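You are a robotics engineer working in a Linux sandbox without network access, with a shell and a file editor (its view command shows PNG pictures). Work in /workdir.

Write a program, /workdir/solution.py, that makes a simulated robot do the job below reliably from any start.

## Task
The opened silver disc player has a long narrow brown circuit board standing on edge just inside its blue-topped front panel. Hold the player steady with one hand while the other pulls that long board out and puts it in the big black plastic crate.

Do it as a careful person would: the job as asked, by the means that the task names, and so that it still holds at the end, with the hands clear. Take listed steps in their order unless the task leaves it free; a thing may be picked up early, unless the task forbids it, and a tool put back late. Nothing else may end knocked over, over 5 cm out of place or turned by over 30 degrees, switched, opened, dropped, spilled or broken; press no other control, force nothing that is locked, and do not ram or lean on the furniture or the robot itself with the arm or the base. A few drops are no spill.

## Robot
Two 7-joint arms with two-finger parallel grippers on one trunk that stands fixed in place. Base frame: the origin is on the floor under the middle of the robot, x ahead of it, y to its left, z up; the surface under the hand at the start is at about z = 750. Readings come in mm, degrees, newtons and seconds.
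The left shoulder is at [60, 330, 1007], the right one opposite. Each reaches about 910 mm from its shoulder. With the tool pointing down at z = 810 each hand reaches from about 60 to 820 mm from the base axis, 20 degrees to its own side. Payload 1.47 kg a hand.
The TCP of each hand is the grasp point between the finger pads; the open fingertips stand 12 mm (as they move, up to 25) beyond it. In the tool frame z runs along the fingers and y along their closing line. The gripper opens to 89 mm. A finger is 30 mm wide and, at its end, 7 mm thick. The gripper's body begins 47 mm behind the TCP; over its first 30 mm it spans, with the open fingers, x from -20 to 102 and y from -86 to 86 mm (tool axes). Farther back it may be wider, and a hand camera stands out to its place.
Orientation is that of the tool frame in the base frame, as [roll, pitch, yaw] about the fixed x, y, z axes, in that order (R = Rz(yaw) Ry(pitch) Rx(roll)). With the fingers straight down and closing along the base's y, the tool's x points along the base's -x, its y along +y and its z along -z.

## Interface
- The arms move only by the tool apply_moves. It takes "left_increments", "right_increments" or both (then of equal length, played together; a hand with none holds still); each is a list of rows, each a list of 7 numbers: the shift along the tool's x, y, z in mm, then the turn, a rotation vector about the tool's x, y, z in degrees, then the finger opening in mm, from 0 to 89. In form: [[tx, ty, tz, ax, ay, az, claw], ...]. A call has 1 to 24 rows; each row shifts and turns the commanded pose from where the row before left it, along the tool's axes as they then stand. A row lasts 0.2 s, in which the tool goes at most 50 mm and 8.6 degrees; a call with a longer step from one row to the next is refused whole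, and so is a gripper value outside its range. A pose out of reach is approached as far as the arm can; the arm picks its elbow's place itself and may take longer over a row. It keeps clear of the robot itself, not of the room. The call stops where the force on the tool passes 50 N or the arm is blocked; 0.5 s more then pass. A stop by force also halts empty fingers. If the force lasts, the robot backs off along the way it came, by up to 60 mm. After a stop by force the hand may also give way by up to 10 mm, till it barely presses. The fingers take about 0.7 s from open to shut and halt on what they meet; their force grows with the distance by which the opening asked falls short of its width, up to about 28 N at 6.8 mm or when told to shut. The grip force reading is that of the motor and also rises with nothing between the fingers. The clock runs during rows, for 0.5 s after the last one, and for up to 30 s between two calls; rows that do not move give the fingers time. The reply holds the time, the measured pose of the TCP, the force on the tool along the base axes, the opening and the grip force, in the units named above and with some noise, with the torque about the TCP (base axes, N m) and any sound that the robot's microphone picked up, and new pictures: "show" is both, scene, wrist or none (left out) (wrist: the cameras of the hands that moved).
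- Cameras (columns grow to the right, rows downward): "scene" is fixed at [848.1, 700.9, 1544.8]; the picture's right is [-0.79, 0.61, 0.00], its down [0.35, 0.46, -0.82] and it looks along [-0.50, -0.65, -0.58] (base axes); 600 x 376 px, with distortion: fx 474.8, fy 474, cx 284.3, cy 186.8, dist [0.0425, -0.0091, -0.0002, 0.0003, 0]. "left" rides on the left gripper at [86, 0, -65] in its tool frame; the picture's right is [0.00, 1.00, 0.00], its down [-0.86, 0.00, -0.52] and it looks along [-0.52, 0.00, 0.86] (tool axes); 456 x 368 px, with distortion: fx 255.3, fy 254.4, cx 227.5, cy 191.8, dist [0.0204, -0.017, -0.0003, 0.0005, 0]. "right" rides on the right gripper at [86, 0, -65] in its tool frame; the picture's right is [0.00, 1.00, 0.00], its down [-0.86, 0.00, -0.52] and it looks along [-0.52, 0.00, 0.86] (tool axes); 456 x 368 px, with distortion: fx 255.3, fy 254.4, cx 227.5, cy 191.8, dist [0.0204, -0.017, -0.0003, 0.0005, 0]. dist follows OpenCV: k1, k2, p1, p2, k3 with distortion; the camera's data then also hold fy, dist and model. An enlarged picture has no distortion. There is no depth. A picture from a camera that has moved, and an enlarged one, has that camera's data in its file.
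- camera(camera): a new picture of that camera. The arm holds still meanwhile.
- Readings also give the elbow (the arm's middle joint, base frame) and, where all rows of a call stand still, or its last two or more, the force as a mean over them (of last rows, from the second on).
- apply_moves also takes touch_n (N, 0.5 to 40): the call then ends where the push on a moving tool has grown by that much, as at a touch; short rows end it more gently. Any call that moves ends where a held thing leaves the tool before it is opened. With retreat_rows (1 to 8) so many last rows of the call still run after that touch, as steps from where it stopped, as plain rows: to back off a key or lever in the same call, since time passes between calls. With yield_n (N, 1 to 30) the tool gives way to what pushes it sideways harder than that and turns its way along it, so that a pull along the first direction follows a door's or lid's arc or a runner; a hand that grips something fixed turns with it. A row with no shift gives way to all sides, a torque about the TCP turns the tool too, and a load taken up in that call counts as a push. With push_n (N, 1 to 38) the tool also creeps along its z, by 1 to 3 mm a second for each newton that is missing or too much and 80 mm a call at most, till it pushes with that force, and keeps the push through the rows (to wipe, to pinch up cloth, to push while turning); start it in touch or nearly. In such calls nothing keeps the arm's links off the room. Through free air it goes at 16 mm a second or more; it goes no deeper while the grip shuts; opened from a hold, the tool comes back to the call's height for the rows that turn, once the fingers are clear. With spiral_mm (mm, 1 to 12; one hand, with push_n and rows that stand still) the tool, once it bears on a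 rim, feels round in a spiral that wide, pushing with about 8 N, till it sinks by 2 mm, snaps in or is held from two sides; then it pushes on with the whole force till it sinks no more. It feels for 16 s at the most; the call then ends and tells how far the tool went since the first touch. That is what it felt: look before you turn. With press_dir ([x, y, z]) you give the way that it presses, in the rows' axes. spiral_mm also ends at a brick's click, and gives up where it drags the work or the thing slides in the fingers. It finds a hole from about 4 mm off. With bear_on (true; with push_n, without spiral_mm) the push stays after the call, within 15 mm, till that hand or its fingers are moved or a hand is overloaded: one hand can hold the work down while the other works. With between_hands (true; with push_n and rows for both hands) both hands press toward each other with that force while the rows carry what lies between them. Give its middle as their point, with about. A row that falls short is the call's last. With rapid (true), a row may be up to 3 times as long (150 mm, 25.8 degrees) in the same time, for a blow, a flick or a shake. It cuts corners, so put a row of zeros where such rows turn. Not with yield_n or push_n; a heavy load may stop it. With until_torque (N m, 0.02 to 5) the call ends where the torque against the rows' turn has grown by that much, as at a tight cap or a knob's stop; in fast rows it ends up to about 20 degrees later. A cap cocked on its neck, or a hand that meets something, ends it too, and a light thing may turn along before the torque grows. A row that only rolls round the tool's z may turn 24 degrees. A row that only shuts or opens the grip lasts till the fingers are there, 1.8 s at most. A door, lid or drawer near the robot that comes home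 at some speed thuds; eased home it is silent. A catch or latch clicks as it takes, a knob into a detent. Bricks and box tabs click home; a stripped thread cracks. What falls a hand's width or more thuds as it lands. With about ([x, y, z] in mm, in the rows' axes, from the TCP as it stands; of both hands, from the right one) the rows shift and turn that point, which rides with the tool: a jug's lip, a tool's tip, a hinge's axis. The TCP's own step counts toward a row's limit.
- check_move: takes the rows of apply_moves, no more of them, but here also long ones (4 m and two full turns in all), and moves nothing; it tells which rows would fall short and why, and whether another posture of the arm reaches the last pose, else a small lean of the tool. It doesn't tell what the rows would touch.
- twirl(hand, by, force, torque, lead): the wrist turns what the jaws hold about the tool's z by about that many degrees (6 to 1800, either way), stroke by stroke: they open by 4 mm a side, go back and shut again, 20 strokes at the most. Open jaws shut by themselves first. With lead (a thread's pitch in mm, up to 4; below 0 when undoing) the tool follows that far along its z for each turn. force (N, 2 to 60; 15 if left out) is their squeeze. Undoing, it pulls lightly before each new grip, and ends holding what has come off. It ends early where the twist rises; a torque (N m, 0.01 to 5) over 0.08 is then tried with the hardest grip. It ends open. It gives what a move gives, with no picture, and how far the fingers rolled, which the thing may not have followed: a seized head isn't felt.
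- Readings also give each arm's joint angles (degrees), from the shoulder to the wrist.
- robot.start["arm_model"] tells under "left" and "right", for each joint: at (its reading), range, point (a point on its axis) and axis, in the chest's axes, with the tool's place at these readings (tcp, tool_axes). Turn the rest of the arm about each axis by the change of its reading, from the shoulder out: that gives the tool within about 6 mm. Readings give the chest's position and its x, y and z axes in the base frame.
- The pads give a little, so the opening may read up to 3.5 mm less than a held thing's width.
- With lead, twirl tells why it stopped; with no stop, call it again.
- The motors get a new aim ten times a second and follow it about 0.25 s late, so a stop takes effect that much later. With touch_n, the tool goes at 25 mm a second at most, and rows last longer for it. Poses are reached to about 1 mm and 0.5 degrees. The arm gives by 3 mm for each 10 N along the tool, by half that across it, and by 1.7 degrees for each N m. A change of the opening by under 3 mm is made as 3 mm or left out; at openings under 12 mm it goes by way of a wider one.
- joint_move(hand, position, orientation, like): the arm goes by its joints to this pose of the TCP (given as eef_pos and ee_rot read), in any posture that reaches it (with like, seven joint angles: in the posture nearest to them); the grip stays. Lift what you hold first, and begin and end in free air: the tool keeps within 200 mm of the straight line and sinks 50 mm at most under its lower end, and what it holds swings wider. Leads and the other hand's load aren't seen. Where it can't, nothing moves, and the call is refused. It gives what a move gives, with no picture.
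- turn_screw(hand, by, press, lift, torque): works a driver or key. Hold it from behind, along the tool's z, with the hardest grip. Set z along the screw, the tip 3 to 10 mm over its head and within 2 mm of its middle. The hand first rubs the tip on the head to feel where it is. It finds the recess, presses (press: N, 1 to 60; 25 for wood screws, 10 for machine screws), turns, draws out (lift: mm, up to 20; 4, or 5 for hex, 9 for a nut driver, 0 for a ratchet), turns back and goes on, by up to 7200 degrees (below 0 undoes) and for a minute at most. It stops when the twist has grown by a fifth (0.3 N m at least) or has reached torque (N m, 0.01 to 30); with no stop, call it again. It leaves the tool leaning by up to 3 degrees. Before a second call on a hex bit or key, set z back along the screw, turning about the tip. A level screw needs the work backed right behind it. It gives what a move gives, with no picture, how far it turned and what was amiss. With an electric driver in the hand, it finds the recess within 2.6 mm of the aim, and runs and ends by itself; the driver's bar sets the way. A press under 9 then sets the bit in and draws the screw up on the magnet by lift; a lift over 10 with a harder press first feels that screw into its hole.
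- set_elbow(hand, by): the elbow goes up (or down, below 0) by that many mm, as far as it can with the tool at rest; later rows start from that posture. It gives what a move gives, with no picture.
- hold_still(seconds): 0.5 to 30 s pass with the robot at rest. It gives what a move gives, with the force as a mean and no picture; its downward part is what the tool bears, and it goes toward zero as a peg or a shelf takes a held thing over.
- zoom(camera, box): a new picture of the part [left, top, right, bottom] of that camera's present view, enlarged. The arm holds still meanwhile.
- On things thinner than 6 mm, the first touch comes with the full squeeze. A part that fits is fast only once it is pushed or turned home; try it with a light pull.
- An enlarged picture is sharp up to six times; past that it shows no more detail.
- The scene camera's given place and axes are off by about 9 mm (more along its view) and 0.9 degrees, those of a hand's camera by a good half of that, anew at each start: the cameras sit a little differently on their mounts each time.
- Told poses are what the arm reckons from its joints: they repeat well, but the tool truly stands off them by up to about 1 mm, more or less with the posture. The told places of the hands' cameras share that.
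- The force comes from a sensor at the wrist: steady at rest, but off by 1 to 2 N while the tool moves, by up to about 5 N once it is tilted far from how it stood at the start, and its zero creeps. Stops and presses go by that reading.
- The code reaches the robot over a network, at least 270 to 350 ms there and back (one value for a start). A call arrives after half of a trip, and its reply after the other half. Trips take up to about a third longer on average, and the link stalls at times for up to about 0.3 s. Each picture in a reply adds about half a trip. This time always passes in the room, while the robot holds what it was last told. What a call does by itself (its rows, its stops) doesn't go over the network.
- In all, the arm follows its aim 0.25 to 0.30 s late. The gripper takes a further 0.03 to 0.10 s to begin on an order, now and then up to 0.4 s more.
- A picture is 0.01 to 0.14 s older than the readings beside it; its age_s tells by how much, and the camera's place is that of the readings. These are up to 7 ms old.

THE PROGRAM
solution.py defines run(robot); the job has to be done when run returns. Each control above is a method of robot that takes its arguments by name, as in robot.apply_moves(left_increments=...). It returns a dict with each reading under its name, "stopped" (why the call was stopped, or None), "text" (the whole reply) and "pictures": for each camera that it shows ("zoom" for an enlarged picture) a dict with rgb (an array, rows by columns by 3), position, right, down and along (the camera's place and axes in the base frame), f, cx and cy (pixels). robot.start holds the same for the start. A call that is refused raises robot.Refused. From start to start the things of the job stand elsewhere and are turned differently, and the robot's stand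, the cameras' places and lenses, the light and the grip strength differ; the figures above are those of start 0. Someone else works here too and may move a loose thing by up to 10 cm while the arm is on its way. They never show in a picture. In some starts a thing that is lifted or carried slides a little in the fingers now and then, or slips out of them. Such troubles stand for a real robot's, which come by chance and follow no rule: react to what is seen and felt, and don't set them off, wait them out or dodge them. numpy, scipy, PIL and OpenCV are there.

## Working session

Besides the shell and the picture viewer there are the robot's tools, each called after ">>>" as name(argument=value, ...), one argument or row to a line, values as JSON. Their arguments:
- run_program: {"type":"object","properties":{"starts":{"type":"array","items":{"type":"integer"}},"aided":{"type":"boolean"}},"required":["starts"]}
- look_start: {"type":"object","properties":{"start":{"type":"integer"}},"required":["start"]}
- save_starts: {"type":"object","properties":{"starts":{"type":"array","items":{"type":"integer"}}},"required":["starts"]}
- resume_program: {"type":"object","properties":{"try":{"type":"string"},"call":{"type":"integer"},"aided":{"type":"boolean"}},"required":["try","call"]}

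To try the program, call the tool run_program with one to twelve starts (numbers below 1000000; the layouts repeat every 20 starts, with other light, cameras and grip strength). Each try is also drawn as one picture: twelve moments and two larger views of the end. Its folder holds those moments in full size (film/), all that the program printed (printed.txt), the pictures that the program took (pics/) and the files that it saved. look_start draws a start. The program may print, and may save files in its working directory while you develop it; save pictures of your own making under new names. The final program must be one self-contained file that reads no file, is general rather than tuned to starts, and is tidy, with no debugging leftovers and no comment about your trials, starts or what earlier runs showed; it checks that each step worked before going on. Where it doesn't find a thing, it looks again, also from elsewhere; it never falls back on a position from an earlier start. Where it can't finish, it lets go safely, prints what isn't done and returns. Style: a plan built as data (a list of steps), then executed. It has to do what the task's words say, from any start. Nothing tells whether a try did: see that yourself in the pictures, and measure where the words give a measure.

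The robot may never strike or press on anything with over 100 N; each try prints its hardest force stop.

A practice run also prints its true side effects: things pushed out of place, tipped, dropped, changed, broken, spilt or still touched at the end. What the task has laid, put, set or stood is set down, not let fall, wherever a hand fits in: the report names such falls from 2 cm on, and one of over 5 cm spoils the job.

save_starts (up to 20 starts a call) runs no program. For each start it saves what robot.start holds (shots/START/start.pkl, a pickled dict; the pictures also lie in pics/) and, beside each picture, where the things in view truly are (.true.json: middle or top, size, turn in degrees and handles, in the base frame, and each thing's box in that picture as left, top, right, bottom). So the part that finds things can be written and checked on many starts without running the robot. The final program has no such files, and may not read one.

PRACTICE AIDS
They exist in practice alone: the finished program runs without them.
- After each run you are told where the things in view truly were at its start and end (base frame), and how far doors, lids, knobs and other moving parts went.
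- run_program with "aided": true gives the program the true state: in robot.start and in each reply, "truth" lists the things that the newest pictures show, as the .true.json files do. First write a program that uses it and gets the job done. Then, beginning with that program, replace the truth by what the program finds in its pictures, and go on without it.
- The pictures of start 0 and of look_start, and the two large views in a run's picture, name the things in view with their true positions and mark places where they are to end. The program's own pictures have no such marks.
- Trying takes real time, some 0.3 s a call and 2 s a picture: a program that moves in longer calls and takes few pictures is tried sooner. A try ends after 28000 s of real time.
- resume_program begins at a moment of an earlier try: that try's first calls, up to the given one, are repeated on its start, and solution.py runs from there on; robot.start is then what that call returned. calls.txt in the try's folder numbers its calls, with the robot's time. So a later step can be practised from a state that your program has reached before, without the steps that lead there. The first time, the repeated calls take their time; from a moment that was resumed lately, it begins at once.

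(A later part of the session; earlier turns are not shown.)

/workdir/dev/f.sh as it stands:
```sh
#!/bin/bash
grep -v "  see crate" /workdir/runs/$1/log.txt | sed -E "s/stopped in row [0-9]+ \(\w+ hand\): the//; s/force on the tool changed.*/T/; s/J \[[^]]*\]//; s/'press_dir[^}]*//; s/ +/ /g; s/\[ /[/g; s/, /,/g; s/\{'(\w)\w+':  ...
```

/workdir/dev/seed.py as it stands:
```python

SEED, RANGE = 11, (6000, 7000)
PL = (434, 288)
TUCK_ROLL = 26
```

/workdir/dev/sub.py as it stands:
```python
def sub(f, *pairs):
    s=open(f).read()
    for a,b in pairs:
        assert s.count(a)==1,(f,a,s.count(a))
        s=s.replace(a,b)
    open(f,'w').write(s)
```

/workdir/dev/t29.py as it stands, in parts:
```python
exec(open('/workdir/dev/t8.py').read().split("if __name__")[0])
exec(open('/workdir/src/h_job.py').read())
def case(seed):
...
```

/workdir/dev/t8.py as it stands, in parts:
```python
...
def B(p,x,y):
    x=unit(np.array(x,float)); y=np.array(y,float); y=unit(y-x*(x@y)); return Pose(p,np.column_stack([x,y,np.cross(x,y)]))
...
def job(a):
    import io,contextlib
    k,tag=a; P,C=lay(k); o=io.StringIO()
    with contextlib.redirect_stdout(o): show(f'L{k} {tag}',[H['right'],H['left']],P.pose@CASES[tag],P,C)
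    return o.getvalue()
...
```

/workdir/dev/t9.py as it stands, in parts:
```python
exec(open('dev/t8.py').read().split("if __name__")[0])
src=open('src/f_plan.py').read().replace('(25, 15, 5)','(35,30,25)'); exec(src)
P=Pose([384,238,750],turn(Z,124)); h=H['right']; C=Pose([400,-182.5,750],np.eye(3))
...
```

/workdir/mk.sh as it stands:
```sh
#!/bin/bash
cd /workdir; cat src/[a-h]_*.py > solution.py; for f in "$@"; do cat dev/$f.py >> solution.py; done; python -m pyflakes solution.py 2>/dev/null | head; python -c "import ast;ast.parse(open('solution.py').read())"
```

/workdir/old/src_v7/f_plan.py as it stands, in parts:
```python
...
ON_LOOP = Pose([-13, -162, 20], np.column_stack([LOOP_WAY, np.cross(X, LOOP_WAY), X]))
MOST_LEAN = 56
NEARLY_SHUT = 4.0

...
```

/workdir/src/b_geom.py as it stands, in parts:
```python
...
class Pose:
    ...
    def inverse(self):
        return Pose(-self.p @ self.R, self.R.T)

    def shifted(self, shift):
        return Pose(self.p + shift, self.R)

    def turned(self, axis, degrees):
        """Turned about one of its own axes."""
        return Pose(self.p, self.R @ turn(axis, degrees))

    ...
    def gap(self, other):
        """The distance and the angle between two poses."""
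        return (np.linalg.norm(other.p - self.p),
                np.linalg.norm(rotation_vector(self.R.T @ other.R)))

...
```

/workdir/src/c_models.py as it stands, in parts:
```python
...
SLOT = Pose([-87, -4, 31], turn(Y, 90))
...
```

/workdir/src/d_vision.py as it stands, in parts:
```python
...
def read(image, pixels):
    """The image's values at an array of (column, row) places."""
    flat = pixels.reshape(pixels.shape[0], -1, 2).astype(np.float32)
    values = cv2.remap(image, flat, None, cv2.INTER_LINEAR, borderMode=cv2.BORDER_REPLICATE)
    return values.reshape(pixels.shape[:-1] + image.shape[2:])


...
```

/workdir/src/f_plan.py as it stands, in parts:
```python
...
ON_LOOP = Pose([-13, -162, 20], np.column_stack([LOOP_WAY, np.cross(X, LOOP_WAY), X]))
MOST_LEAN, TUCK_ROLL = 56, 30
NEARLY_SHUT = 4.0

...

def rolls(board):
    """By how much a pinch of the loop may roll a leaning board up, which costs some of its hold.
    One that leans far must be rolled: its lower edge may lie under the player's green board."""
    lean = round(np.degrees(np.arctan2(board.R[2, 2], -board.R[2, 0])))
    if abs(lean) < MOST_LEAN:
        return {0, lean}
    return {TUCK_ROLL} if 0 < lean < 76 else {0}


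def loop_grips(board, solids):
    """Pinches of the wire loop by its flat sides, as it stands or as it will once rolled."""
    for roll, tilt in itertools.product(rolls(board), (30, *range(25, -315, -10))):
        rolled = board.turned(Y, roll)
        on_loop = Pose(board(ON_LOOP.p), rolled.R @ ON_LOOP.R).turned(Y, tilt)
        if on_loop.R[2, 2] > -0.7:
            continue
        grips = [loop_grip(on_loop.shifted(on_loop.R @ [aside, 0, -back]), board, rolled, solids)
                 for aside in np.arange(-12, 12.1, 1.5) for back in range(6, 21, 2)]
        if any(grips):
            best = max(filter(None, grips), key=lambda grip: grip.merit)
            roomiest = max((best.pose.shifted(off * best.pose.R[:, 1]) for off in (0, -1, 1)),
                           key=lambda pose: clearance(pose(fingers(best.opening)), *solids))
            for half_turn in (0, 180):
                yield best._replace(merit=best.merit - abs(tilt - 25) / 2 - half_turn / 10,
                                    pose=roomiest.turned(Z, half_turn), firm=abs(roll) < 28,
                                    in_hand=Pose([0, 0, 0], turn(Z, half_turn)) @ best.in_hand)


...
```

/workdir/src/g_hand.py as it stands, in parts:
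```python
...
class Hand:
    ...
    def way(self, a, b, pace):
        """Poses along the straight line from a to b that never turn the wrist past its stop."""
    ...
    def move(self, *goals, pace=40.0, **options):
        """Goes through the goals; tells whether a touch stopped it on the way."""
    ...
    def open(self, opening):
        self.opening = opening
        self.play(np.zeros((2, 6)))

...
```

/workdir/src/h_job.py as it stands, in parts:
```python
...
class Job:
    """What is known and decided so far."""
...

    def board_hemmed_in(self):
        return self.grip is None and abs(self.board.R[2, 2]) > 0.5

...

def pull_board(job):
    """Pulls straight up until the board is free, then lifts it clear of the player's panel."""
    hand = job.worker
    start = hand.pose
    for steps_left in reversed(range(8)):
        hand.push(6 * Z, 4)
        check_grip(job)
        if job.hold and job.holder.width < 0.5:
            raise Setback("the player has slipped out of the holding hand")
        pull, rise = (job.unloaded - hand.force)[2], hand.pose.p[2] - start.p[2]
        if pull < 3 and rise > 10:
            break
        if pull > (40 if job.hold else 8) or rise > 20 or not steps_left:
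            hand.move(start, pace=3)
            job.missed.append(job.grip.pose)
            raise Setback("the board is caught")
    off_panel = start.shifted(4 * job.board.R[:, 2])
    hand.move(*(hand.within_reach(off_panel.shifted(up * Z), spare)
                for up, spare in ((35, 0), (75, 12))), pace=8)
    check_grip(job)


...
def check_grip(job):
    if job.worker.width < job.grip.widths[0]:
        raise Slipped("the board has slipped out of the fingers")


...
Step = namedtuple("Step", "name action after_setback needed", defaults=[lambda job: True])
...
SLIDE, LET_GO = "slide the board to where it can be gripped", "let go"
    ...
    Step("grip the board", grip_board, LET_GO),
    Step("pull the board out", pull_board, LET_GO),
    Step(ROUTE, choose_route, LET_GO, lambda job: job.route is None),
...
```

```bash
cd /workdir && cat > /tmp/e.py <<'EOF'
exec(open('/workdir/dev/sub.py').read())
sub('src/f_plan.py',
('''def rolls(board):
    """By how much a pinch of the loop may roll a leaning board up, which costs some of its hold.
    One that leans far must be rolled: its lower edge may lie under the player's green board."""
    lean = round(np.degrees(np.arctan2(board.R[2, 2], -board.R[2, 0])))
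    if abs(lean) < MOST_LEAN:
        return {0, lean}
    return {TUCK_ROLL} if 0 < lean < 76 else {0}


def loop_grips(board, solids):
    """Pinches of the wire loop by its flat sides, as it stands or as it will once rolled."""
    for roll, tilt in itertools.product(rolls(board), (30, *range(25, -315, -10))):
''','''def loop_grips(board, solids):
    """Pinches of the wire loop by its flat sides. A board that only leans may also be gripped
    as if it stood upright; the pinch then rolls it up, which costs some of its hold."""
    lean = round(np.degrees(np.arctan2(board.R[2, 2], -board.R[2, 0])))
    for roll, tilt in itertools.product({0, lean if abs(lean) < MOST_LEAN else 0},
                                        (30, *range(25, -315, -10))):
'''),
('''MOST_LEAN, TUCK_ROLL = 56, 30
''','''MOST_LEAN = 56
'''))
sub('src/h_job.py',
('''    def board_hemmed_in(self):''','''    def board_slid_down(self):
        distance, lean = self.board.gap(self.slot)
        return distance < 35 and MOST_LEAN <= lean < 76

    def board_hemmed_in(self):'''),
('''def pull_board(job):''','''def tip_board_up(job):
    """A board that has slid down the panel like a ladder goes back the same way. Lifted as it
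    lies, its lower edge would lever the player's green board off."""
    hand, board = job.worker, job.board
    steeper = board.turned(Y, 20)
    sunk = board(19 * X) - steeper(19 * X)
    job.loose = steeper.shifted(sunk * [-1, -1, 1] + 4 * Z)
    hand.move(job.loose @ board.inverse() @ hand.pose, pace=1.5)
    check_grip(job)


def pull_board(job):'''),
('''    Step("pull the board out"''','''    Step("tip the board up", tip_board_up, LET_GO, Job.board_slid_down),
    Step("pull the board out"'''))
EOF
python /tmp/e.py && ./mk.sh trace x7 drop seed && python - <<'EOF'
exec(open('/workdir/dev/t8.py').read().split("if __name__")[0])
np.set_printoptions(precision=1)
b=B([-67,-8.6,20.8],[.89,0,-.45],[-.02,1,-.05]); s=b.turned(Y,20); k=b(19*X)-s(19*X); n=s.shifted(k*[-1,-1,1]+4*Z)
print(b.gap(SLOT),n.gap(SLOT)); 
for p in ([19,150,0],[19,80,0],[-19,150,0],[19,-160,0],[-19,-160,0],[25,-163,17],[-13,-162,20]): print(p,b(p),n(p))
EOF
```

```text
(np.float64(22.91724241700995), np.float64(63.244887834963656)) (np.float64(16.8204103577356), np.float64(43.28186577353675))
[19, 150, 0] [-53.7 141.2   5.1] [-61.6 140.5   9.1]
[19, 80, 0] [-52.   71.3   8.4] [-59.9  70.6  12.4]
[-19, 150, 0] [-87.6 141.2  22.2] [-87.6 141.2  36.8]
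[19, -160, 0] [ -46.2 -168.4   19.9] [ -54.1 -169.1   23.9]
[-19, -160, 0] [ -80.1 -168.4   37. ] [ -80.1 -168.4   51.6]
[25, -163, 17] [ -33.1 -170.5   32.5] [ -37.5 -171.3   31.3]
[-13, -162, 20] [ -65.7 -169.3   52.2] [ -61.4 -169.5   61. ]
```

>>> resume_program(
  try="052_start80",
  call=57,
  aided=true,
)

```text
start 80: the program ran to its end; ended at 240 s after 44 calls; force stops 0; side effects: none; picture: runs/056_start80/film.png
truly, at the start (base frame, mm): opened disc player middle [434.0, 288.0, 778.0], turned 124.0 degrees; long front panel board middle [483.0, 230.0, 781.0], turned 124.0 degrees; plastic crate middle [450.0, -132.0, 835.0], turned -180.0 degrees
truly, at the end (base frame, mm): opened disc player middle [436.0, 287.0, 778.0], turned 124.0 degrees; long front panel board middle [437.0, 275.0, 817.0], turned 124.0 degrees; plastic crate middle [450.0, -132.0, 835.0], turned -180.0 degrees; tied cable bundle middle [440.0, 580.0, 756.0], turned 115.0 degrees; dusty circuit board middle [440.0, -590.0, 757.0], turned 87.0 degrees; red wiring loom middle [386.0, 347.0, 772.0]; adapter cover middle [580.0, -410.0, 787.0], turned 102.0 degrees; white loom plug middle [330.0, 276.0, 770.0], turned 124.0 degrees; power supply board middle [526.0, 359.0, 772.0], turned 124.0 degrees; fan rotor middle [600.0, -550.0, 763.0], turned to 0.0 degrees (shut 0.0, open 360.0); cooling fan middle [600.0, -550.0, 762.0], turned 90.0 degrees; wall adapter middle [575.0, -419.0, 761.0], turned 102.0 degrees
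truly, parts that move: fan rotor turns from 0 (shut) to 360 (open) degrees: 0 at the start, 0 to 0 on the way, 0 at the end
Could not see the board in the crate: it lies elsewhere.
Not done: could not see the board in the crate; the board may not be in the crate.
```

>>> resume_program(
  try="053_start120",
  call=83,
  aided=true,
)

```text
start 120: the program ran to its end; ended at 334 s after 44 calls; force stops 0; side effects: none; picture: runs/057_start120/film.png
truly, at the start (base frame, mm): opened disc player middle [434.0, 288.0, 778.0], turned 124.0 degrees; long front panel board middle [483.0, 230.0, 781.0], turned 124.0 degrees; plastic crate middle [450.0, -132.0, 835.0], turned -180.0 degrees; white loom plug middle [327.0, 277.0, 770.0], turned 124.0 degrees
truly, at the end (base frame, mm): opened disc player middle [433.0, 289.0, 778.0], turned 124.0 degrees; long front panel board middle [436.0, 279.0, 817.0], turned 124.0 degrees; plastic crate middle [450.0, -132.0, 835.0], turned -180.0 degrees; tied cable bundle middle [440.0, 580.0, 756.0], turned 115.0 degrees; dusty circuit board middle [440.0, -590.0, 757.0], turned 87.0 degrees; red wiring loom middle [384.0, 349.0, 772.0]; adapter cover middle [580.0, -410.0, 787.0], turned 102.0 degrees; white loom plug middle [327.0, 278.0, 769.0], turned 124.0 degrees; power supply board middle [523.0, 361.0, 772.0], turned 124.0 degrees; fan rotor middle [600.0, -550.0, 763.0], turned to 0.0 degrees (shut 0.0, open 360.0); cooling fan middle [600.0, -550.0, 762.0], turned 90.0 degrees; wall adapter middle [575.0, -419.0, 761.0], turned 102.0 degrees
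truly, parts that move: fan rotor turns from 0 (shut) to 360 (open) degrees: 0 at the start, 0 to 0 on the way, 0 at the end
Could not see the board in the crate: it lies elsewhere.
Not done: could not see the board in the crate; the board may not be in the crate.
```

```bash
cd /workdir && for r in 056_start80 057_start120; do dev/f.sh $r | sed -n '/^grip/,$p' | head -22; grep "T green" runs/$r/log.txt; done; grep -E " 13[0-6]\." runs/044_start7/calls.txt; grep -E " 1(69|7[0-5])\." runs/029_start5/calls.txt
```

```text
grip the board
 183.8 l 18 [641.8 374.5 915.6] [-149.3 11.2 115.9] F [0.8 -0.2 0.6] w 88.4 
 186.5 l 3 [633.5 348.1 850.8] [-149. 11.7 116. ] F [0.7 0.2 0.6] w 14.1 
 189.2 l 2 t3 [615.4 331.2 812.9] [-149.4 11.6 115.9] F [0.4 -0.2 0.3] w 14.1 
 192.8 l 12 y1 [615.4 330.5 812.6] [-149.9 12.4 114. ] F [0.8 -0.1 0.3] w 4.8 
 grip left 119 [616.7 330.8 813.8] 14 disc player
tip the board up
 195.2 l 8 [610.2 337.9 819.8] [-154.6 32.1 111.4] F [0.2 -0.2 -0.8] w 4.8 
pull the board out
 197.0 l 4 [610.4 338.2 825.9] [-154.7 32. 111.3] F [0.5 -0.1 -0.5] w 4.8 
 198.7 l 4 [610.6 338.1 832.1] [-154.7 32. 111.3] F [0.4 -0.1 -0.5] w 4.8 
 201.7 l 10 [609.2 340.5 897.7] [-154.3 32.1 111.7] F [0.7 -0.4 -0.2] w 4.8 
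lift the board
 203.1 l 3 [608.7 340.3 937.5] [-154.3 32.1 111.6] F [0.8 -0.2 -0.5] w 4.8 
carry the board
 208.0 l 16 [566.6 168.5 904.2] [-143.2 -12.4 44.4] F [0.9 0.7 -0.9] w 4.8 
set the board down
 209.8 l 1 [565.6 168.2 889. ] [-142.9 -12. 44.4] F [0.8 0.3 -0.5] w 4.8 
 211.7 l 2 t4 [566.2 169.3 863.1] [-143. -12.4 44.4] F [0.8 0.3 -0.9] w 4.8 
 213.9 l 2 t2.5 [566.1 168.8 838.9] [-143. -12. 43.9] F [0.5 0.5 -1.2] w 4.8 T
 215.0 l 1 [566.3 168.8 837.1] [-143. -12. 43.9] F [0.6 0. -0.7] w 4.8 
 216.5 l 2 [566.3 168.7 837.1] [-143. -12. 43.9] F [0.6 0.2 -0.4] w 24.1 
   T green lo [333.0, 225.0, 766.0] 124.0 0
grip the board
 275.2 l 20 [645.3 405.9 905.5] [-148.2 22.2 121. ] F [-0.7 -0.1 0.6] w 88.9 
 278.1 l 3 [625.3 364.1 846.8] [-148.8 23. 121.1] F [-0.8 0. 0.6] w 14.3 
 280.9 l 2 t3 [611.9 338. 810.9] [-148.1 23. 120.8] F [-0.8 -0.1 0. ] w 14.3 
 284.4 l 12 y1 [612.4 338.6 810. ] [-148.3 23. 119.8] F [-1. 0.1 0.1] w 4.4 ['heard: pop']
 grip left 120 [612.4 339.2 810.9] 14 disc player
tip the board up
 286.6 l 6 [609.2 344. 816.9] [-151.5 42.8 116.8] F [-0.7 -0.4 0.1] w 4.4 ['heard: snap']
pull the board out
 288.3 l 4 [608.8 344. 822.5] [-151.5 42.8 116.9] F [-1.1 -0.1 -0.1] w 4.4 
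 290.1 l 4 [608.7 344.1 828.2] [-151.5 42.8 116.9] F [-1.2 -0.3 -0.2] w 4.4 
 293.0 l 10 [607.5 346.1 894.6] [-151.5 42.8 116.9] F [-0.9 -0.4 -0.5] w 4.4 
lift the board
 294.5 l 3 [607.9 346.6 933.3] [-151.4 42.8 116.9] F [-1. -0.2 -0.2] w 4.4 
carry the board
 299.7 l 17 [546.5 158.9 901.4] [-144.2 -1.1 41. ] F [0. 0. -0.4] w 4.4 
set the board down
 301.8 l 1 [546. 157.9 886.3] [-143.8 -1.2 41.6] F [-0.1 -0.4 -0.5] w 4.4 
 303.7 l 2 t4 [547. 159.9 860.7] [-144.2 -1.5 41.2] F [-0.6 -0.4 0. ] w 4.4 
 306.0 l 2 t2.5 [546. 158.7 834.8] [-144.2 -1.5 41.1] F [-0.2 -0.5 -0.8] w 4.0 T
 307.2 l 1 [546.8 158.7 834.9] [-144.1 -1.5 41.1] F [0.2 -0.7 1.4] w 4.0 
 308.7 l 2 [546.6 158.4 833.5] [-144. -1.4 41.1] F [-0.2 -0.4 -0.1] w 24.0 
   T green lo [330.0, 227.0, 766.0] 124.0 0
55 130.4 s apply_moves
56 131.7 s set_elbow
57 136.2 s apply_moves
75 169.8 s apply_moves
76 174.3 s apply_moves
```

```bash
cd /workdir && printf '\nSEED, RANGE = 11, (6000, 7000)\nPL = (384, 188)\n' > dev/seed.py; ./mk.sh trace x7 drop seed
```

```text
(no output)
```

>>> resume_program(
  try="044_start7",
  call=56,
  aided=true,
)

```text
start 7: the program ran to its end; ended at 154 s after 12 calls; force stops 0; side effects: long front panel board was let fall 5 cm into its place; picture: runs/058_start7/film.png
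truly, at the start (base frame, mm): opened disc player middle [384.0, 188.0, 778.0], turned 124.0 degrees; long front panel board middle [433.0, 130.0, 781.0], turned 124.0 degrees; plastic crate middle [400.0, -232.0, 835.0], turned -180.0 degrees; red wiring loom middle [334.0, 249.0, 772.0]; white loom plug middle [277.0, 177.0, 770.0], turned 124.0 degrees; green logic board middle [281.0, 126.0, 766.0], turned 124.0 degrees
truly, at the end (base frame, mm): opened disc player middle [385.0, 187.0, 778.0], turned 124.0 degrees; long front panel board middle [428.0, 140.0, 779.0], turned 130.0 degrees; plastic crate middle [400.0, -232.0, 835.0], turned -180.0 degrees; red wiring loom middle [336.0, 248.0, 772.0]; power supply board middle [475.0, 259.0, 772.0], turned 124.0 degrees; white loom plug middle [279.0, 177.0, 770.0], turned 124.0 degrees; green logic board middle [282.0, 126.0, 766.0], turned 124.0 degrees; tied cable bundle middle [390.0, 480.0, 756.0], turned 115.0 degrees; adapter cover middle [672.0, 66.0, 787.0], turned 85.0 degrees; adapter cover middle [530.0, -510.0, 787.0], turned 102.0 degrees; wall adapter middle [665.0, 59.0, 761.0], turned 85.0 degrees; video tape mechanism middle [733.0, 452.0, 807.0], turned 99.0 degrees; wall adapter middle [526.0, -519.0, 761.0], turned 102.0 degrees; dusty circuit board middle [390.0, -690.0, 757.0], turned 87.0 degrees
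truly, parts that move: fan rotor turns from 0 (shut) to 360 (open) degrees: 0 at the start, 0 to 0 on the way, 0 at the end
Could not find the player and the crate: the left hand did not get where it was sent.
Could not find the player and the crate: the left hand did not get where it was sent.
Could not find the player and the crate: the left hand did not get where it was sent.
Could not find the player and the crate: the left hand did not get where it was sent.
Could not find the player and the crate: the left hand did not get where it was sent.
Could not let go and move clear: the right hand did not get where it was sent.
Not done: could not find the player and the crate; the board may not be in the crate.
```

```bash
cd /workdir && r=$(ls runs | tail -1); dev/f.sh $r | sed -n '/^grip/,$p' | head -16; grep "T green" runs/$r/log.txt; printf '\nSEED, RANGE = 21, (35, 130)\n' > dev/seed.py; ./mk.sh trace drop seed
```

```text
(no output)
```

>>> run_program(
  starts=[160,6,9,10,11,12,15,17],
  aided=true,
)

```text
start 160: the program ran to its end; ended at 233 s after 92 calls; force stops 1, the hardest at 50 N; side effects: none; picture: runs/059_start160/film.png
truly, at the start (base frame, mm): opened disc player middle [434.0, 288.0, 778.0], turned 124.0 degrees; long front panel board middle [483.0, 230.0, 781.0], turned 124.0 degrees; plastic crate middle [450.0, -132.0, 835.0], turned -180.0 degrees
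truly, at the end (base frame, mm): opened disc player middle [434.0, 290.0, 778.0], turned 124.0 degrees; long front panel board middle [454.0, -131.0, 763.0], turned 30.0 degrees; plastic crate middle [450.0, -132.0, 835.0], turned -180.0 degrees; tied cable bundle middle [440.0, 580.0, 756.0], turned 115.0 degrees; dusty circuit board middle [440.0, -590.0, 757.0], turned 87.0 degrees; red wiring loom middle [385.0, 350.0, 772.0]; adapter cover middle [580.0, -410.0, 787.0], turned 102.0 degrees; white loom plug middle [328.0, 279.0, 770.0], turned 124.0 degrees; power supply board middle [524.0, 362.0, 772.0], turned 124.0 degrees; fan rotor middle [600.0, -550.0, 763.0], turned to 0.0 degrees (shut 0.0, open 360.0); cooling fan middle [600.0, -550.0, 762.0], turned 90.0 degrees; wall adapter middle [575.0, -419.0, 761.0], turned 102.0 degrees
truly, parts that move: fan rotor turns from 0 (shut) to 360 (open) degrees: 0 at the start, 0 to 0 on the way, 0 at the end
Could not pull the board out: stopped in row 1 (right hand): the force on the tool passed its limit at 50 N (the readings are from after the stop); the commanded pose is now the measured one.
Could not see the board in the crate: it lies elsewhere.
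Done: the board lies in the crate.

start 6: the program ran to its end; ended at 281 s after 108 calls; force stops 0; side effects: none; picture: runs/059_start6/film.png
truly, at the start (base frame, mm): opened disc player middle [384.0, 238.0, 778.0], turned 124.0 degrees; long front panel board middle [433.0, 180.0, 781.0], turned 124.0 degrees; plastic crate middle [400.0, -183.0, 835.0], turned 180.0 degrees
truly, at the end (base frame, mm): opened disc player middle [383.0, 240.0, 778.0], turned 124.0 degrees; long front panel board middle [374.0, -205.0, 774.0], turned 99.0 degrees; plastic crate middle [400.0, -182.0, 835.0], turned 180.0 degrees; tied cable bundle middle [390.0, 530.0, 756.0], turned 115.0 degrees; adapter cover middle [530.0, -460.0, 787.0], turned 102.0 degrees; dusty circuit board middle [390.0, -640.0, 757.0], turned 87.0 degrees; wall adapter middle [525.0, -469.0, 761.0], turned 102.0 degrees; red wiring loom middle [334.0, 300.0, 772.0]; fan rotor middle [550.0, -600.0, 763.0], turned to 0.0 degrees (shut 0.0, open 360.0); cooling fan middle [550.0, -600.0, 762.0], turned 90.0 degrees; power supply board middle [473.0, 312.0, 772.0], turned 124.0 degrees
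truly, parts that move: fan rotor turns from 0 (shut) to 360 (open) degrees: 0 at the start, 0 to 0 on the way, 0 at the end
dropped at 104 [547.3 271.2 909.7]
Could not lift the board: forced.
Could not see the board in the crate: it lies elsewhere.
Done: the board lies in the crate.

start 9: the program ran to its end; ended at 327 s after 139 calls; force stops 0; side effects: none; picture: runs/059_start9/film.png
truly, at the start (base frame, mm): opened disc player middle [384.0, 188.0, 778.0], turned 124.0 degrees; long front panel board middle [433.0, 130.0, 781.0], turned 124.0 degrees; plastic crate middle [400.0, -233.0, 835.0], turned 180.0 degrees
truly, at the end (base frame, mm): opened disc player middle [383.0, 189.0, 778.0], turned 124.0 degrees; long front panel board middle [398.0, -228.0, 763.0], turned 31.0 degrees; plastic crate middle [400.0, -233.0, 835.0], turned -180.0 degrees; tied cable bundle middle [390.0, 480.0, 756.0], turned 115.0 degrees; adapter cover middle [530.0, -510.0, 787.0], turned 102.0 degrees; wall adapter middle [525.0, -519.0, 761.0], turned 102.0 degrees; dusty circuit board middle [390.0, -690.0, 757.0], turned 87.0 degrees; fan rotor middle [550.0, -650.0, 763.0], turned to 0.0 degrees (shut 0.0, open 360.0); cooling fan middle [550.0, -650.0, 762.0], turned 90.0 degrees; red wiring loom middle [334.0, 249.0, 772.0]
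truly, parts that move: fan rotor turns from 0 (shut) to 360 (open) degrees: 0 at the start, 0 to 0 on the way, 0 at the end
dropped at 36 [556.2 234.  842.2]
Could not pull the board out: forced.
Could not see the board in the crate: it lies elsewhere.
Could not see the board in the crate: it lies elsewhere.
Done: the board lies in the crate.

start 10: the program ran to its end; ended at 268 s after 108 calls; force stops 0; side effects: power board came off; picture: runs/059_start10/film.png
truly, at the start (base frame, mm): opened disc player middle [384.0, 238.0, 778.0], turned 124.0 degrees; long front panel board middle [433.0, 180.0, 781.0], turned 124.0 degrees; plastic crate middle [400.0, -182.0, 835.0], turned -180.0 degrees; white loom plug middle [277.0, 227.0, 770.0], turned 124.0 degrees; red wiring loom middle [334.0, 299.0, 772.0]; green logic board middle [281.0, 176.0, 766.0], turned 124.0 degrees
truly, at the end (base frame, mm): opened disc player middle [384.0, 239.0, 778.0], turned 124.0 degrees; long front panel board middle [377.0, -209.0, 775.0], turned 133.0 degrees; plastic crate middle [400.0, -182.0, 835.0], turned -180.0 degrees; tied cable bundle middle [390.0, 530.0, 756.0], turned 115.0 degrees; adapter cover middle [530.0, -460.0, 787.0], turned 102.0 degrees; dusty circuit board middle [390.0, -640.0, 757.0], turned 87.0 degrees; wall adapter middle [525.0, -469.0, 761.0], turned 102.0 degrees; red wiring loom middle [332.0, 300.0, 772.0]; fan rotor middle [550.0, -600.0, 763.0], turned to 0.0 degrees (shut 0.0, open 360.0); cooling fan middle [550.0, -600.0, 762.0], turned 90.0 degrees; power supply board middle [470.0, 314.0, 772.0], turned 125.0 degrees
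truly, parts that move: fan rotor turns from 0 (shut) to 360 (open) degrees: 0 at the start, 0 to 0 on the way, 0 at the end
dropped at 127 [544.3 266.5 934.7]
Could not lift the board: forced.
Could not see the board in the crate: it lies elsewhere.
Done: the board lies in the crate.

start 11: the program ran to its end; ended at 343 s after 139 calls; force stops 0; side effects: none; picture: runs/059_start11/film.png
truly, at the start (base frame, mm): opened disc player middle [384.0, 188.0, 778.0], turned 124.0 degrees; long front panel board middle [433.0, 130.0, 781.0], turned 124.0 degrees; plastic crate middle [400.0, -232.0, 835.0], turned -180.0 degrees; red wiring loom middle [334.0, 249.0, 772.0]; white loom plug middle [277.0, 177.0, 770.0], turned 124.0 degrees
truly, at the end (base frame, mm): opened disc player middle [384.0, 189.0, 778.0], turned 124.0 degrees; long front panel board middle [397.0, -228.0, 763.0], turned 32.0 degrees; plastic crate middle [400.0, -232.0, 835.0], turned -180.0 degrees; tied cable bundle middle [390.0, 480.0, 756.0], turned 115.0 degrees; adapter cover middle [530.0, -510.0, 787.0], turned 102.0 degrees; wall adapter middle [526.0, -519.0, 761.0], turned 102.0 degrees; dusty circuit board middle [390.0, -690.0, 757.0], turned 87.0 degrees; fan rotor middle [550.0, -650.0, 763.0], turned to 0.0 degrees (shut 0.0, open 360.0); cooling fan middle [550.0, -650.0, 762.0], turned 90.0 degrees; red wiring loom middle [334.0, 249.0, 772.0]
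truly, parts that move: fan rotor turns from 0 (shut) to 360 (open) degrees: 0 at the start, 0 to 0 on the way, 0 at the end
dropped at 83 [554.5 231.5 887.5]
Could not lift the board: forced.
Could not see the board in the crate: it lies elsewhere.
Could not see the board in the crate: it lies elsewhere.
Done: the board lies in the crate.

start 12: the program ran to its end; ended at 280 s after 108 calls; force stops 0; side effects: none; picture: runs/059_start12/film.png
truly, at the start (base frame, mm): opened disc player middle [384.0, 238.0, 778.0], turned 124.0 degrees; long front panel board middle [433.0, 180.0, 781.0], turned 124.0 degrees; plastic crate middle [400.0, -182.0, 835.0], turned -180.0 degrees; white loom plug middle [277.0, 227.0, 770.0], turned 124.0 degrees; green logic board middle [281.0, 176.0, 766.0], turned 124.0 degrees; red wiring loom middle [334.0, 299.0, 772.0]; power supply board middle [474.0, 310.0, 772.0], turned 124.0 degrees
truly, at the end (base frame, mm): opened disc player middle [383.0, 239.0, 778.0], turned 124.0 degrees; long front panel board middle [371.0, -201.0, 774.0], turned 98.0 degrees; plastic crate middle [400.0, -182.0, 835.0], turned -180.0 degrees; tied cable bundle middle [390.0, 530.0, 756.0], turned 115.0 degrees; adapter cover middle [530.0, -460.0, 787.0], turned 102.0 degrees; dusty circuit board middle [390.0, -640.0, 757.0], turned 87.0 degrees; wall adapter middle [525.0, -469.0, 761.0], turned 102.0 degrees; red wiring loom middle [334.0, 300.0, 772.0]; fan rotor middle [550.0, -600.0, 763.0], turned to 0.0 degrees (shut 0.0, open 360.0); cooling fan middle [550.0, -600.0, 762.0], turned 90.0 degrees; power supply board middle [473.0, 312.0, 772.0], turned 124.0 degrees
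truly, parts that move: fan rotor turns from 0 (shut) to 360 (open) degrees: 0 at the start, 0 to 0 on the way, 0 at the end
dropped at 86 [548.6 271.4 891. ]
Could not lift the board: forced.
Could not see the board in the crate: it lies elsewhere.
Done: the board lies in the crate.

start 15: the program ran to its end; ended at 343 s after 135 calls; force stops 0; side effects: none; picture: runs/059_start15/film.png
truly, at the start (base frame, mm): opened disc player middle [384.0, 238.0, 778.0], turned 124.0 degrees; long front panel board middle [433.0, 180.0, 781.0], turned 124.0 degrees; plastic crate middle [400.0, -183.0, 835.0], turned 180.0 degrees; white loom plug middle [278.0, 227.0, 770.0], turned 124.0 degrees; red wiring loom middle [334.0, 299.0, 772.0]; green logic board middle [281.0, 176.0, 766.0], turned 124.0 degrees
truly, at the end (base frame, mm): opened disc player middle [383.0, 238.0, 778.0], turned 124.0 degrees; long front panel board middle [396.0, -182.0, 763.0], turned 152.0 degrees; plastic crate middle [400.0, -182.0, 835.0], turned 180.0 degrees; tied cable bundle middle [390.0, 530.0, 756.0], turned 115.0 degrees; adapter cover middle [530.0, -460.0, 787.0], turned 102.0 degrees; dusty circuit board middle [390.0, -640.0, 757.0], turned 87.0 degrees; wall adapter middle [525.0, -469.0, 761.0], turned 102.0 degrees; red wiring loom middle [334.0, 299.0, 772.0]; fan rotor middle [550.0, -600.0, 763.0], turned to 0.0 degrees (shut 0.0, open 360.0); cooling fan middle [550.0, -600.0, 762.0], turned 90.0 degrees; power supply board middle [473.0, 310.0, 772.0], turned 124.0 degrees
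truly, parts that move: fan rotor turns from 0 (shut) to 360 (open) degrees: 0 at the start, 0 to 0 on the way, 0 at the end
Could not pull the board out: the board has slipped out of the fingers.
Could not see the board in the crate: it lies elsewhere.
Could not set the board down: the board has slipped out of the fingers.
Could not see the board in the crate: it lies elsewhere.
Done: the board lies in the crate.

start 17: the program ran to its end; ended at 334 s after 134 calls; force stops 0; side effects: none; picture: runs/059_start17/film.png
truly, at the start (base frame, mm): opened disc player middle [384.0, 238.0, 778.0], turned 124.0 degrees; long front panel board middle [433.0, 180.0, 781.0], turned 124.0 degrees; plastic crate middle [400.0, -182.0, 835.0], turned -180.0 degrees; white loom plug middle [277.0, 227.0, 770.0], turned 124.0 degrees; red wiring loom middle [334.0, 299.0, 772.0]; green logic board middle [281.0, 176.0, 766.0], turned 124.0 degrees; power supply board middle [474.0, 310.0, 772.0], turned 124.0 degrees
truly, at the end (base frame, mm): opened disc player middle [384.0, 238.0, 778.0], turned 124.0 degrees; long front panel board middle [388.0, -200.0, 775.0], turned -156.0 degrees; plastic crate middle [400.0, -182.0, 835.0], turned -180.0 degrees; tied cable bundle middle [390.0, 530.0, 756.0], turned 115.0 degrees; adapter cover middle [530.0, -460.0, 787.0], turned 102.0 degrees; dusty circuit board middle [390.0, -640.0, 757.0], turned 87.0 degrees; wall adapter middle [525.0, -469.0, 761.0], turned 102.0 degrees; red wiring loom middle [335.0, 299.0, 772.0]; fan rotor middle [550.0, -600.0, 763.0], turned to 0.0 degrees (shut 0.0, open 360.0); cooling fan middle [550.0, -600.0, 762.0], turned 90.0 degrees; power supply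 board middle [474.0, 310.0, 772.0], turned 124.0 degrees
truly, parts that move: fan rotor turns from 0 (shut) to 360 (open) degrees: 0 at the start, 0 to 0 on the way, 0 at the end
dropped at 58 [553.2 276.  868. ]
Could not pull the board out: forced.
Could not see the board in the crate: it lies elsewhere.
Could not see the board in the crate: it lies elsewhere.
Could not set the board down: the board has slipped out of the fingers.
Done: the board lies in the crate.
```

```bash
cd /workdir; echo "== 058"; cut -c1-170 runs/058_start7/log.txt | head -8; sed -n 53,58p runs/044_start7/calls.txt; grep -E "^ +(12[0-9]|13[0-6])\.[0-9] [lr] " runs/044_start7/log.txt | cut -c1-110; echo "== 160"; grep -v "see crate" runs/059_start160/log.txt | sed -n '/^hold/,/^find the board/p' | sed -E "s/'press_dir[^}]*//; s/ +/ /g; s/\[ /[/g; s/, /,/g" | grep -v "see disc" | cut -c1-200
```

```text
== 058
   135.6 l 22  [ 408.3  246.6 1051.9] [178.2 -18.2  47.1] F [-7.5 26.   8. ] w 85.5 J [-36, -48, 43, 135, 20, 70, 42]  
   138.7 l 8  [ 408.7  245.9 1052.7] [177.5 -18.   47.4] F [-6.6 26.9  6.7] w 86.0 J [18, -32, 4, 135, -15, 68, 73]  
   141.1 l 8  [ 408.7  245.9 1052.7] [177.5 -18.   47.4] F [-6.7 26.9  6.5] w 86.0 J [18, -32, 4, 135, -15, 68, 73]  
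   143.4 l 8  [ 408.7  245.9 1052.7] [177.5 -18.   47.4] F [-6.6 26.8  6.7] w 86.0 J [18, -32, 4, 135, -15, 68, 73]  
   145.8 l 8  [ 408.7  245.9 1052.7] [177.5 -17.9  47.4] F [-6.6 26.8  6.8] w 86.0 J [18, -32, 4, 135, -15, 68, 73]  
   152.3 r 18  [ 323.2 -495.9 1149.1] [177.8   0.9  44. ] F [ 0.2 -0.6  0.2] w 88.8 J [30, -44, -34, 114, -26, 102, -47]  
53 124.7 s camera
54 129.1 s camera
55 130.4 s apply_moves
56 131.7 s set_elbow
57 136.2 s apply_moves
58 137.8 s set_elbow
   120.5 r 4  [ 387.5  187.8 1003.7] [-180.    -2.9  123.5] F [ 0.5 -0.1 -0.3] w 88.8 J47 74.7 -64.4  
   124.4 r 12  [ 474.1  160.5 1011.5] [-179.8   -8.8   43.9] F [ 0.  -0.4 -0.3] w 88.8 J47 76.5 5.9  
   130.4 l 1  [ 349.6  520.3 1120.5] [179.8   0.  -45.2] F [ 0.2 -0.1 -0.1] w 20.0 J47 115.1 -74.5  
   136.2 r 18  [ 348.  -520.  1119.3] [180.   -0.4  44.9] F [ 0.1 -0.5  0.2] w 88.8 J47 114.6 -53.7  
== 160
hold the player
 standby 34.7 r [-1,-27,-24,115,-11,90,-67] [-31.9,-350.0,1288.8] 
 42.8 r 21 [441.7 289.8 1003.4] [-179.8 -20.9 44.8] F [1.1 -0.1 1.4] w 88.8 J [43,40,28,64,-27,60,27] 
 46.2 r 4 [312.5 328.8 974.6] [179.9 -22.1 33.7] F [0.9 0.2 0.9] w 19.5 J [57,37,23,72,-33,59,54] 
 50.3 r 7 [355.3 358.3 845.5] [179.9 -22.1 33.7] F [0.9 0.2 0.9] w 19.5 J [59,54,18,65,-36,50,55] 
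 53.2 r 2 {'touch_n': 4} [373.1 368.8 799.6] [179.9 -22.1 33.7] F [0.7 0.2 1.1] w 19.5 J [60,62,17,58,-37,48,54] 
 56.7 r 12 {'yield_n': 1} [372.9 368.8 799.8] [179.9 -22.1 34. ] F [0.6 0.3 1. ] w 2.0 J [60,62,17,58,-37,48,53] 
 59.2 r 8 {'push_n': 18,} [373.2 369.7 799.8] [-179.9 -22.5 33.8] F [-3.1 -10.4 18. ] w 2.0 J [60,62,17,58,-37,47,54] 
measure where the board is
 64.8 l 23 [482.1 233. 988.4] [-180. -16.4 105.5] F [0.1 0.1 0. ] w 88.8 J [-20,-1,40,113,-13,77,129] 
 68.8 l 13 [499. 222.2 989.8] [-180. -16.1 13.9] F [0. 0.2 0.4] w 88.8 J [-8,-15,24,132,-2,48,31] 
grip the board
 76.9 l 14 [606.2 276.9 914.8] [180. -24.7 87.8] F [0.4 0.3 -0.1] w 88.8 J [-10,24,29,98,-37,72,121] 
 80.2 l 3 [608.3 310.7 847.7] [180. -25. 87.8] F [0.3 0.1 -0.1] w 13.5 J [-11,28,26,103,-42,63,124] 
 82.9 l 2 {'touch_n': 3} [608.3 327.3 805.7] [-179.9 -25. 87.3] F [-0.1 0. 0.5] w 13.5 J [-13,32,25,105,-46,58,126] 
 86.4 l 12 {'yield_n': 1} [609.1 328.2 806.3] [179.6 -25. 87.6] F [1.1 1. 0. ] w 5.0 J [-13,32,25,105,-46,58,126] 
 grip left 166 [608.3 328.1 806.4] 14 crate
pull the board out
 88.1 l 4 [608.8 328.8 807.3] [179.6 -24.8 87.7] F [4.9 1.2 -8.1] w 5.0 J [-13,32,25,106,-46,58,126] 
 89.9 l 4 [609.5 328.3 818.4] [179.7 -25.1 87.5] F [-0.9 0.9 -0.3] w 5.0 J [-13,31,25,105,-45,59,125] ['heard: pop']
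 92.1 l 7 [606.1 330.6 867.9] [179.7 -25.1 87.5] F [0.3 0.4 -0.5] w 5.0 J [-14,25,26,105,-41,63,120] 
 93.3 l 2 [606. 330.7 867.7] [179.7 -25.1 87.5] F [0.4 0.2 0.1] w 30.0 J [-14,25,26,105,-41,63,120] stopped in row 1 (right hand): the force on the tool passed its limit at 50 
 !! Setback('stopped in row 1 (right hand): the force on the tool passed its limit at 50 N (the readings are from after the stop); the commanded pose is now the measured one')
let go
 96.7 l 3 {'touch_n': 4} [606.7 330.4 815.1] [179.8 -25.1 87.5] F [0. -0.2 0.5] w 30.0 J [-12,30,23,106,-44,58,125] stopped in row 2 (left hand): the force on the tool changed by as much as w 
 99.1 l 4 [605.2 319.8 837.6] [179.7 -25.1 87.5] F [0.5 0.3 0.2] w 30.0 J [-11,28,24,106,-42,60,124] 
 101.8 l 9 [604.9 320.2 990. ] [179.7 -25.1 87.4] F [0.3 0.4 0. ] w 30.0 J [-11,17,26,95,-33,77,111] 
 107.4 l 22 [349.3 519.4 1119.8] [179.8 0. -44.9] F [0.3 0.4 0.1] w 30.0 J [-13,-26,-15,115,-6,90,-71] 
 standby 108.7 l [-1,-27,-24,115,-11,90,-67] [-32.1,350.1,1289.1] 
 111.1 r 8 {'push_n': 1,} [373.8 370.3 796.3] [-179.9 -22.5 33.7] F [-0.2 0.2 1.2] w 2.0 J [60,62,16,58,-37,47,54] 
 112.6 r 2 [374.2 370.8 798. ] [-179.9 -22.5 33.7] F [0.7 0.3 1.1] w 20.1 J [60,62,17,57,-37,47,54] 
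 114.3 r 4 [365.9 365.1 820. ] [-179.9 -22.5 33.7] F [0.6 0.3 0.8] w 20.1 J [60,58,17,62,-36,48,54] 
 115.8 r 3 [366.3 364.5 879.9] [-179.9 -22.4 33.8] F [0.6 0.2 0.6] w 20.1 J [59,54,18,59,-34,54,51] 
 118.2 r 7 [298. 204.4 989.8] [-179.8 -22.6 33.7] F [1. 0.2 1.2] w 20.1 J [47,10,24,109,-24,46,51] 
 123.0 r 19 [346.8 -519.9 1124.1] [179.8 0.4 44.7] F [-0.3 0.3 0.1] w 20.1 J [31,-39,-41,114,-25,97,-51] 
 standby 124.7 r [0,-28,-24,115,-11,90,-67] [-32.9,-349.9,1288.8] 
find the board again
```

```bash
cd /workdir && dev/f.sh 059_start10 | sed -n '/^lift/,$p' | head -48; grep -E "T power" runs/059_start10/log.txt
```

```text
lift the board
 89.3 r 3 [545. 266.1 934.5] [178.9 -24.8 88.8] F [-0.3 0.2 -0.1] w 4.8 
 90.8 r 2 [544.5 266.1 934.8] [178.8 -24.9 88.8] F [-0.1 0.1 0.4] w 30.0 
 92.3 r 1 [544.3 266.5 934.7] [178.8 -24.9 88.8] F [0. 0.1 0.1] w 0.0 
 !! Slipped('forced')
let go
 94.0 r 2 [544.7 266.3 934.5] [178.8 -24.9 88.8] F [0. 0.2 0. ] w 14.0 
 95.7 r 4 [544. 256.3 957.4] [178.8 -24.9 88.8] F [-0.2 0.2 0.1] w 14.0 
 97.1 r 3 [540.4 251.2 988.4] [178.8 -24.9 88.8] F [-0.2 0.2 -0.1] w 14.0 
 103.0 r 21 [348.7 -518.2 1121.3] [179.9 0. 45. ] F [-0.4 0.3 0.2] w 14.0 
 107.4 l 8 {'push_n': 1,} [430. 390.8 791.3] [-179.9 0.1 -146. ] F [-0.3 -0.6 3.1] w 2.0 
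 108.9 l 2 [430. 390.8 791.3] [-179.9 0.1 -145.9] F [0.2 0. 0. ] w 20.0 
 110.5 l 4 [430. 391. 816.6] [-179.9 0.2 -146. ] F [0.1 -0.3 -0.2] w 20.0 
 112.0 l 3 [429.6 391.1 879.4] [-179.9 0.1 -146. ] F [0.4 0.2 0. ] w 20.0 
 115.8 l 14 [350.4 520.8 1120.2] [179.9 0. -45. ] F [0.2 0.4 0.1] w 20.0 
find the board again
 board [415. 174.2 776.5] in player [-71.1 9.2 26.5] x [0.11,-0.03,-0.99] y [0.05,1.0,-0.03] [34,43,43]
 T opened d [384.0,238.0,778.0] 124.0 0
 TRUE [415.0,186.0,777.0] 121.0 3 est [412.6 185. 776.8] 7
 138.6 r 19 [349.9 -520.3 1120.2] [-180. -0.1 45. ] F [0.1 0. 0.2] w 88.3 
 !! Setback('it lies elsewhere')
share the work between the hands
hold the player
measure where the board is
grip the board
 185.9 r 10 [538.5 221.4 916.9] [178.7 -25.8 85.6] F [-0.2 0.1 0.3] w 88.3 
 188.8 r 3 [541.6 253.4 849.1] [178.7 -25.9 86.1] F [0.1 -0.1 -0.3] w 14.4 
 191.6 r 2 t3 [543.6 273.1 809.5] [178.6 -26.2 85.7] F [-0.4 0.2 0.1] w 14.4 
 195.5 r 12 y1 [544.1 272.9 809.7] [178.5 -26.2 85.7] F [-0.2 0.1 0.9] w 4.8 
 grip right 192 [545.1 273. 808.5] 14 crate
pull the board out
 197.2 r 4 [543.5 272.6 809.9] [178.7 -26. 85.6] F [-0.7 0. -9. ] w 4.8 
 198.8 r 4 [544.3 273.4 821.6] [178.5 -26.3 85.7] F [-0.3 0.2 0.2] w 4.8 ['heard: pop']
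 201.5 r 9 [542.1 276.7 885. ] [178.4 -26.3 85.7] F [-0.1 0.4 -0.2] w 4.8 
lift the board
 204.2 r 9 [525.5 256. 1041. ] [178.7 -25.7 85.6] F [-0.1 0.3 -0.4] w 4.8 
carry the board
 209.6 r 15 [538.3 -102.7 1036.8] [-171.5 -34.5 78. ] F [-0.1 0.4 -0.1] w 4.8 
 still True [399.5 -179.9 748.9] [399.2 -179.9 749.5] [203]
set the board down
 212.2 r 1 [536.9 -105.6 1023.7] [-171.1 -34.7 77.2] F [-0.2 0.2 0. ] w 4.8 
 218.8 r 5 t4 [509.7 -119.3 895.6] [-171.8 -34.7 77.6] F [0. 0.6 -0.2] w 4.8 
 223.1 r 4 t2.5 [509.5 -120.2 818.5] [-171.7 -34.4 77.1] F [-0.2 0.4 0.2] w 4.8 T
 224.2 r 1 [509.2 -120.3 818.5] [-171.7 -34.5 77.2] F [-1.1 0.2 3.8] w 4.8 
 226.1 r 2 [509. -119.9 818.7] [-171.7 -34.4 77.1] F [-0.3 0.2 0.4] w 23.9 
 227.8 r 4 [509.1 -134.7 837.2] [-171.7 -34.4 77.1] F [-0.1 0.3 0.3] w 23.9 
 230.5 r 9 [509.2 -134.8 989.9] [-171.7 -34.4 77.1] F [-0.2 0.2 0.2] w 23.9 
let go
   T power su [474.0, 310.0, 772.0] 124.0 0
   T power su [470.0, 314.0, 772.0] 125.0 0
```

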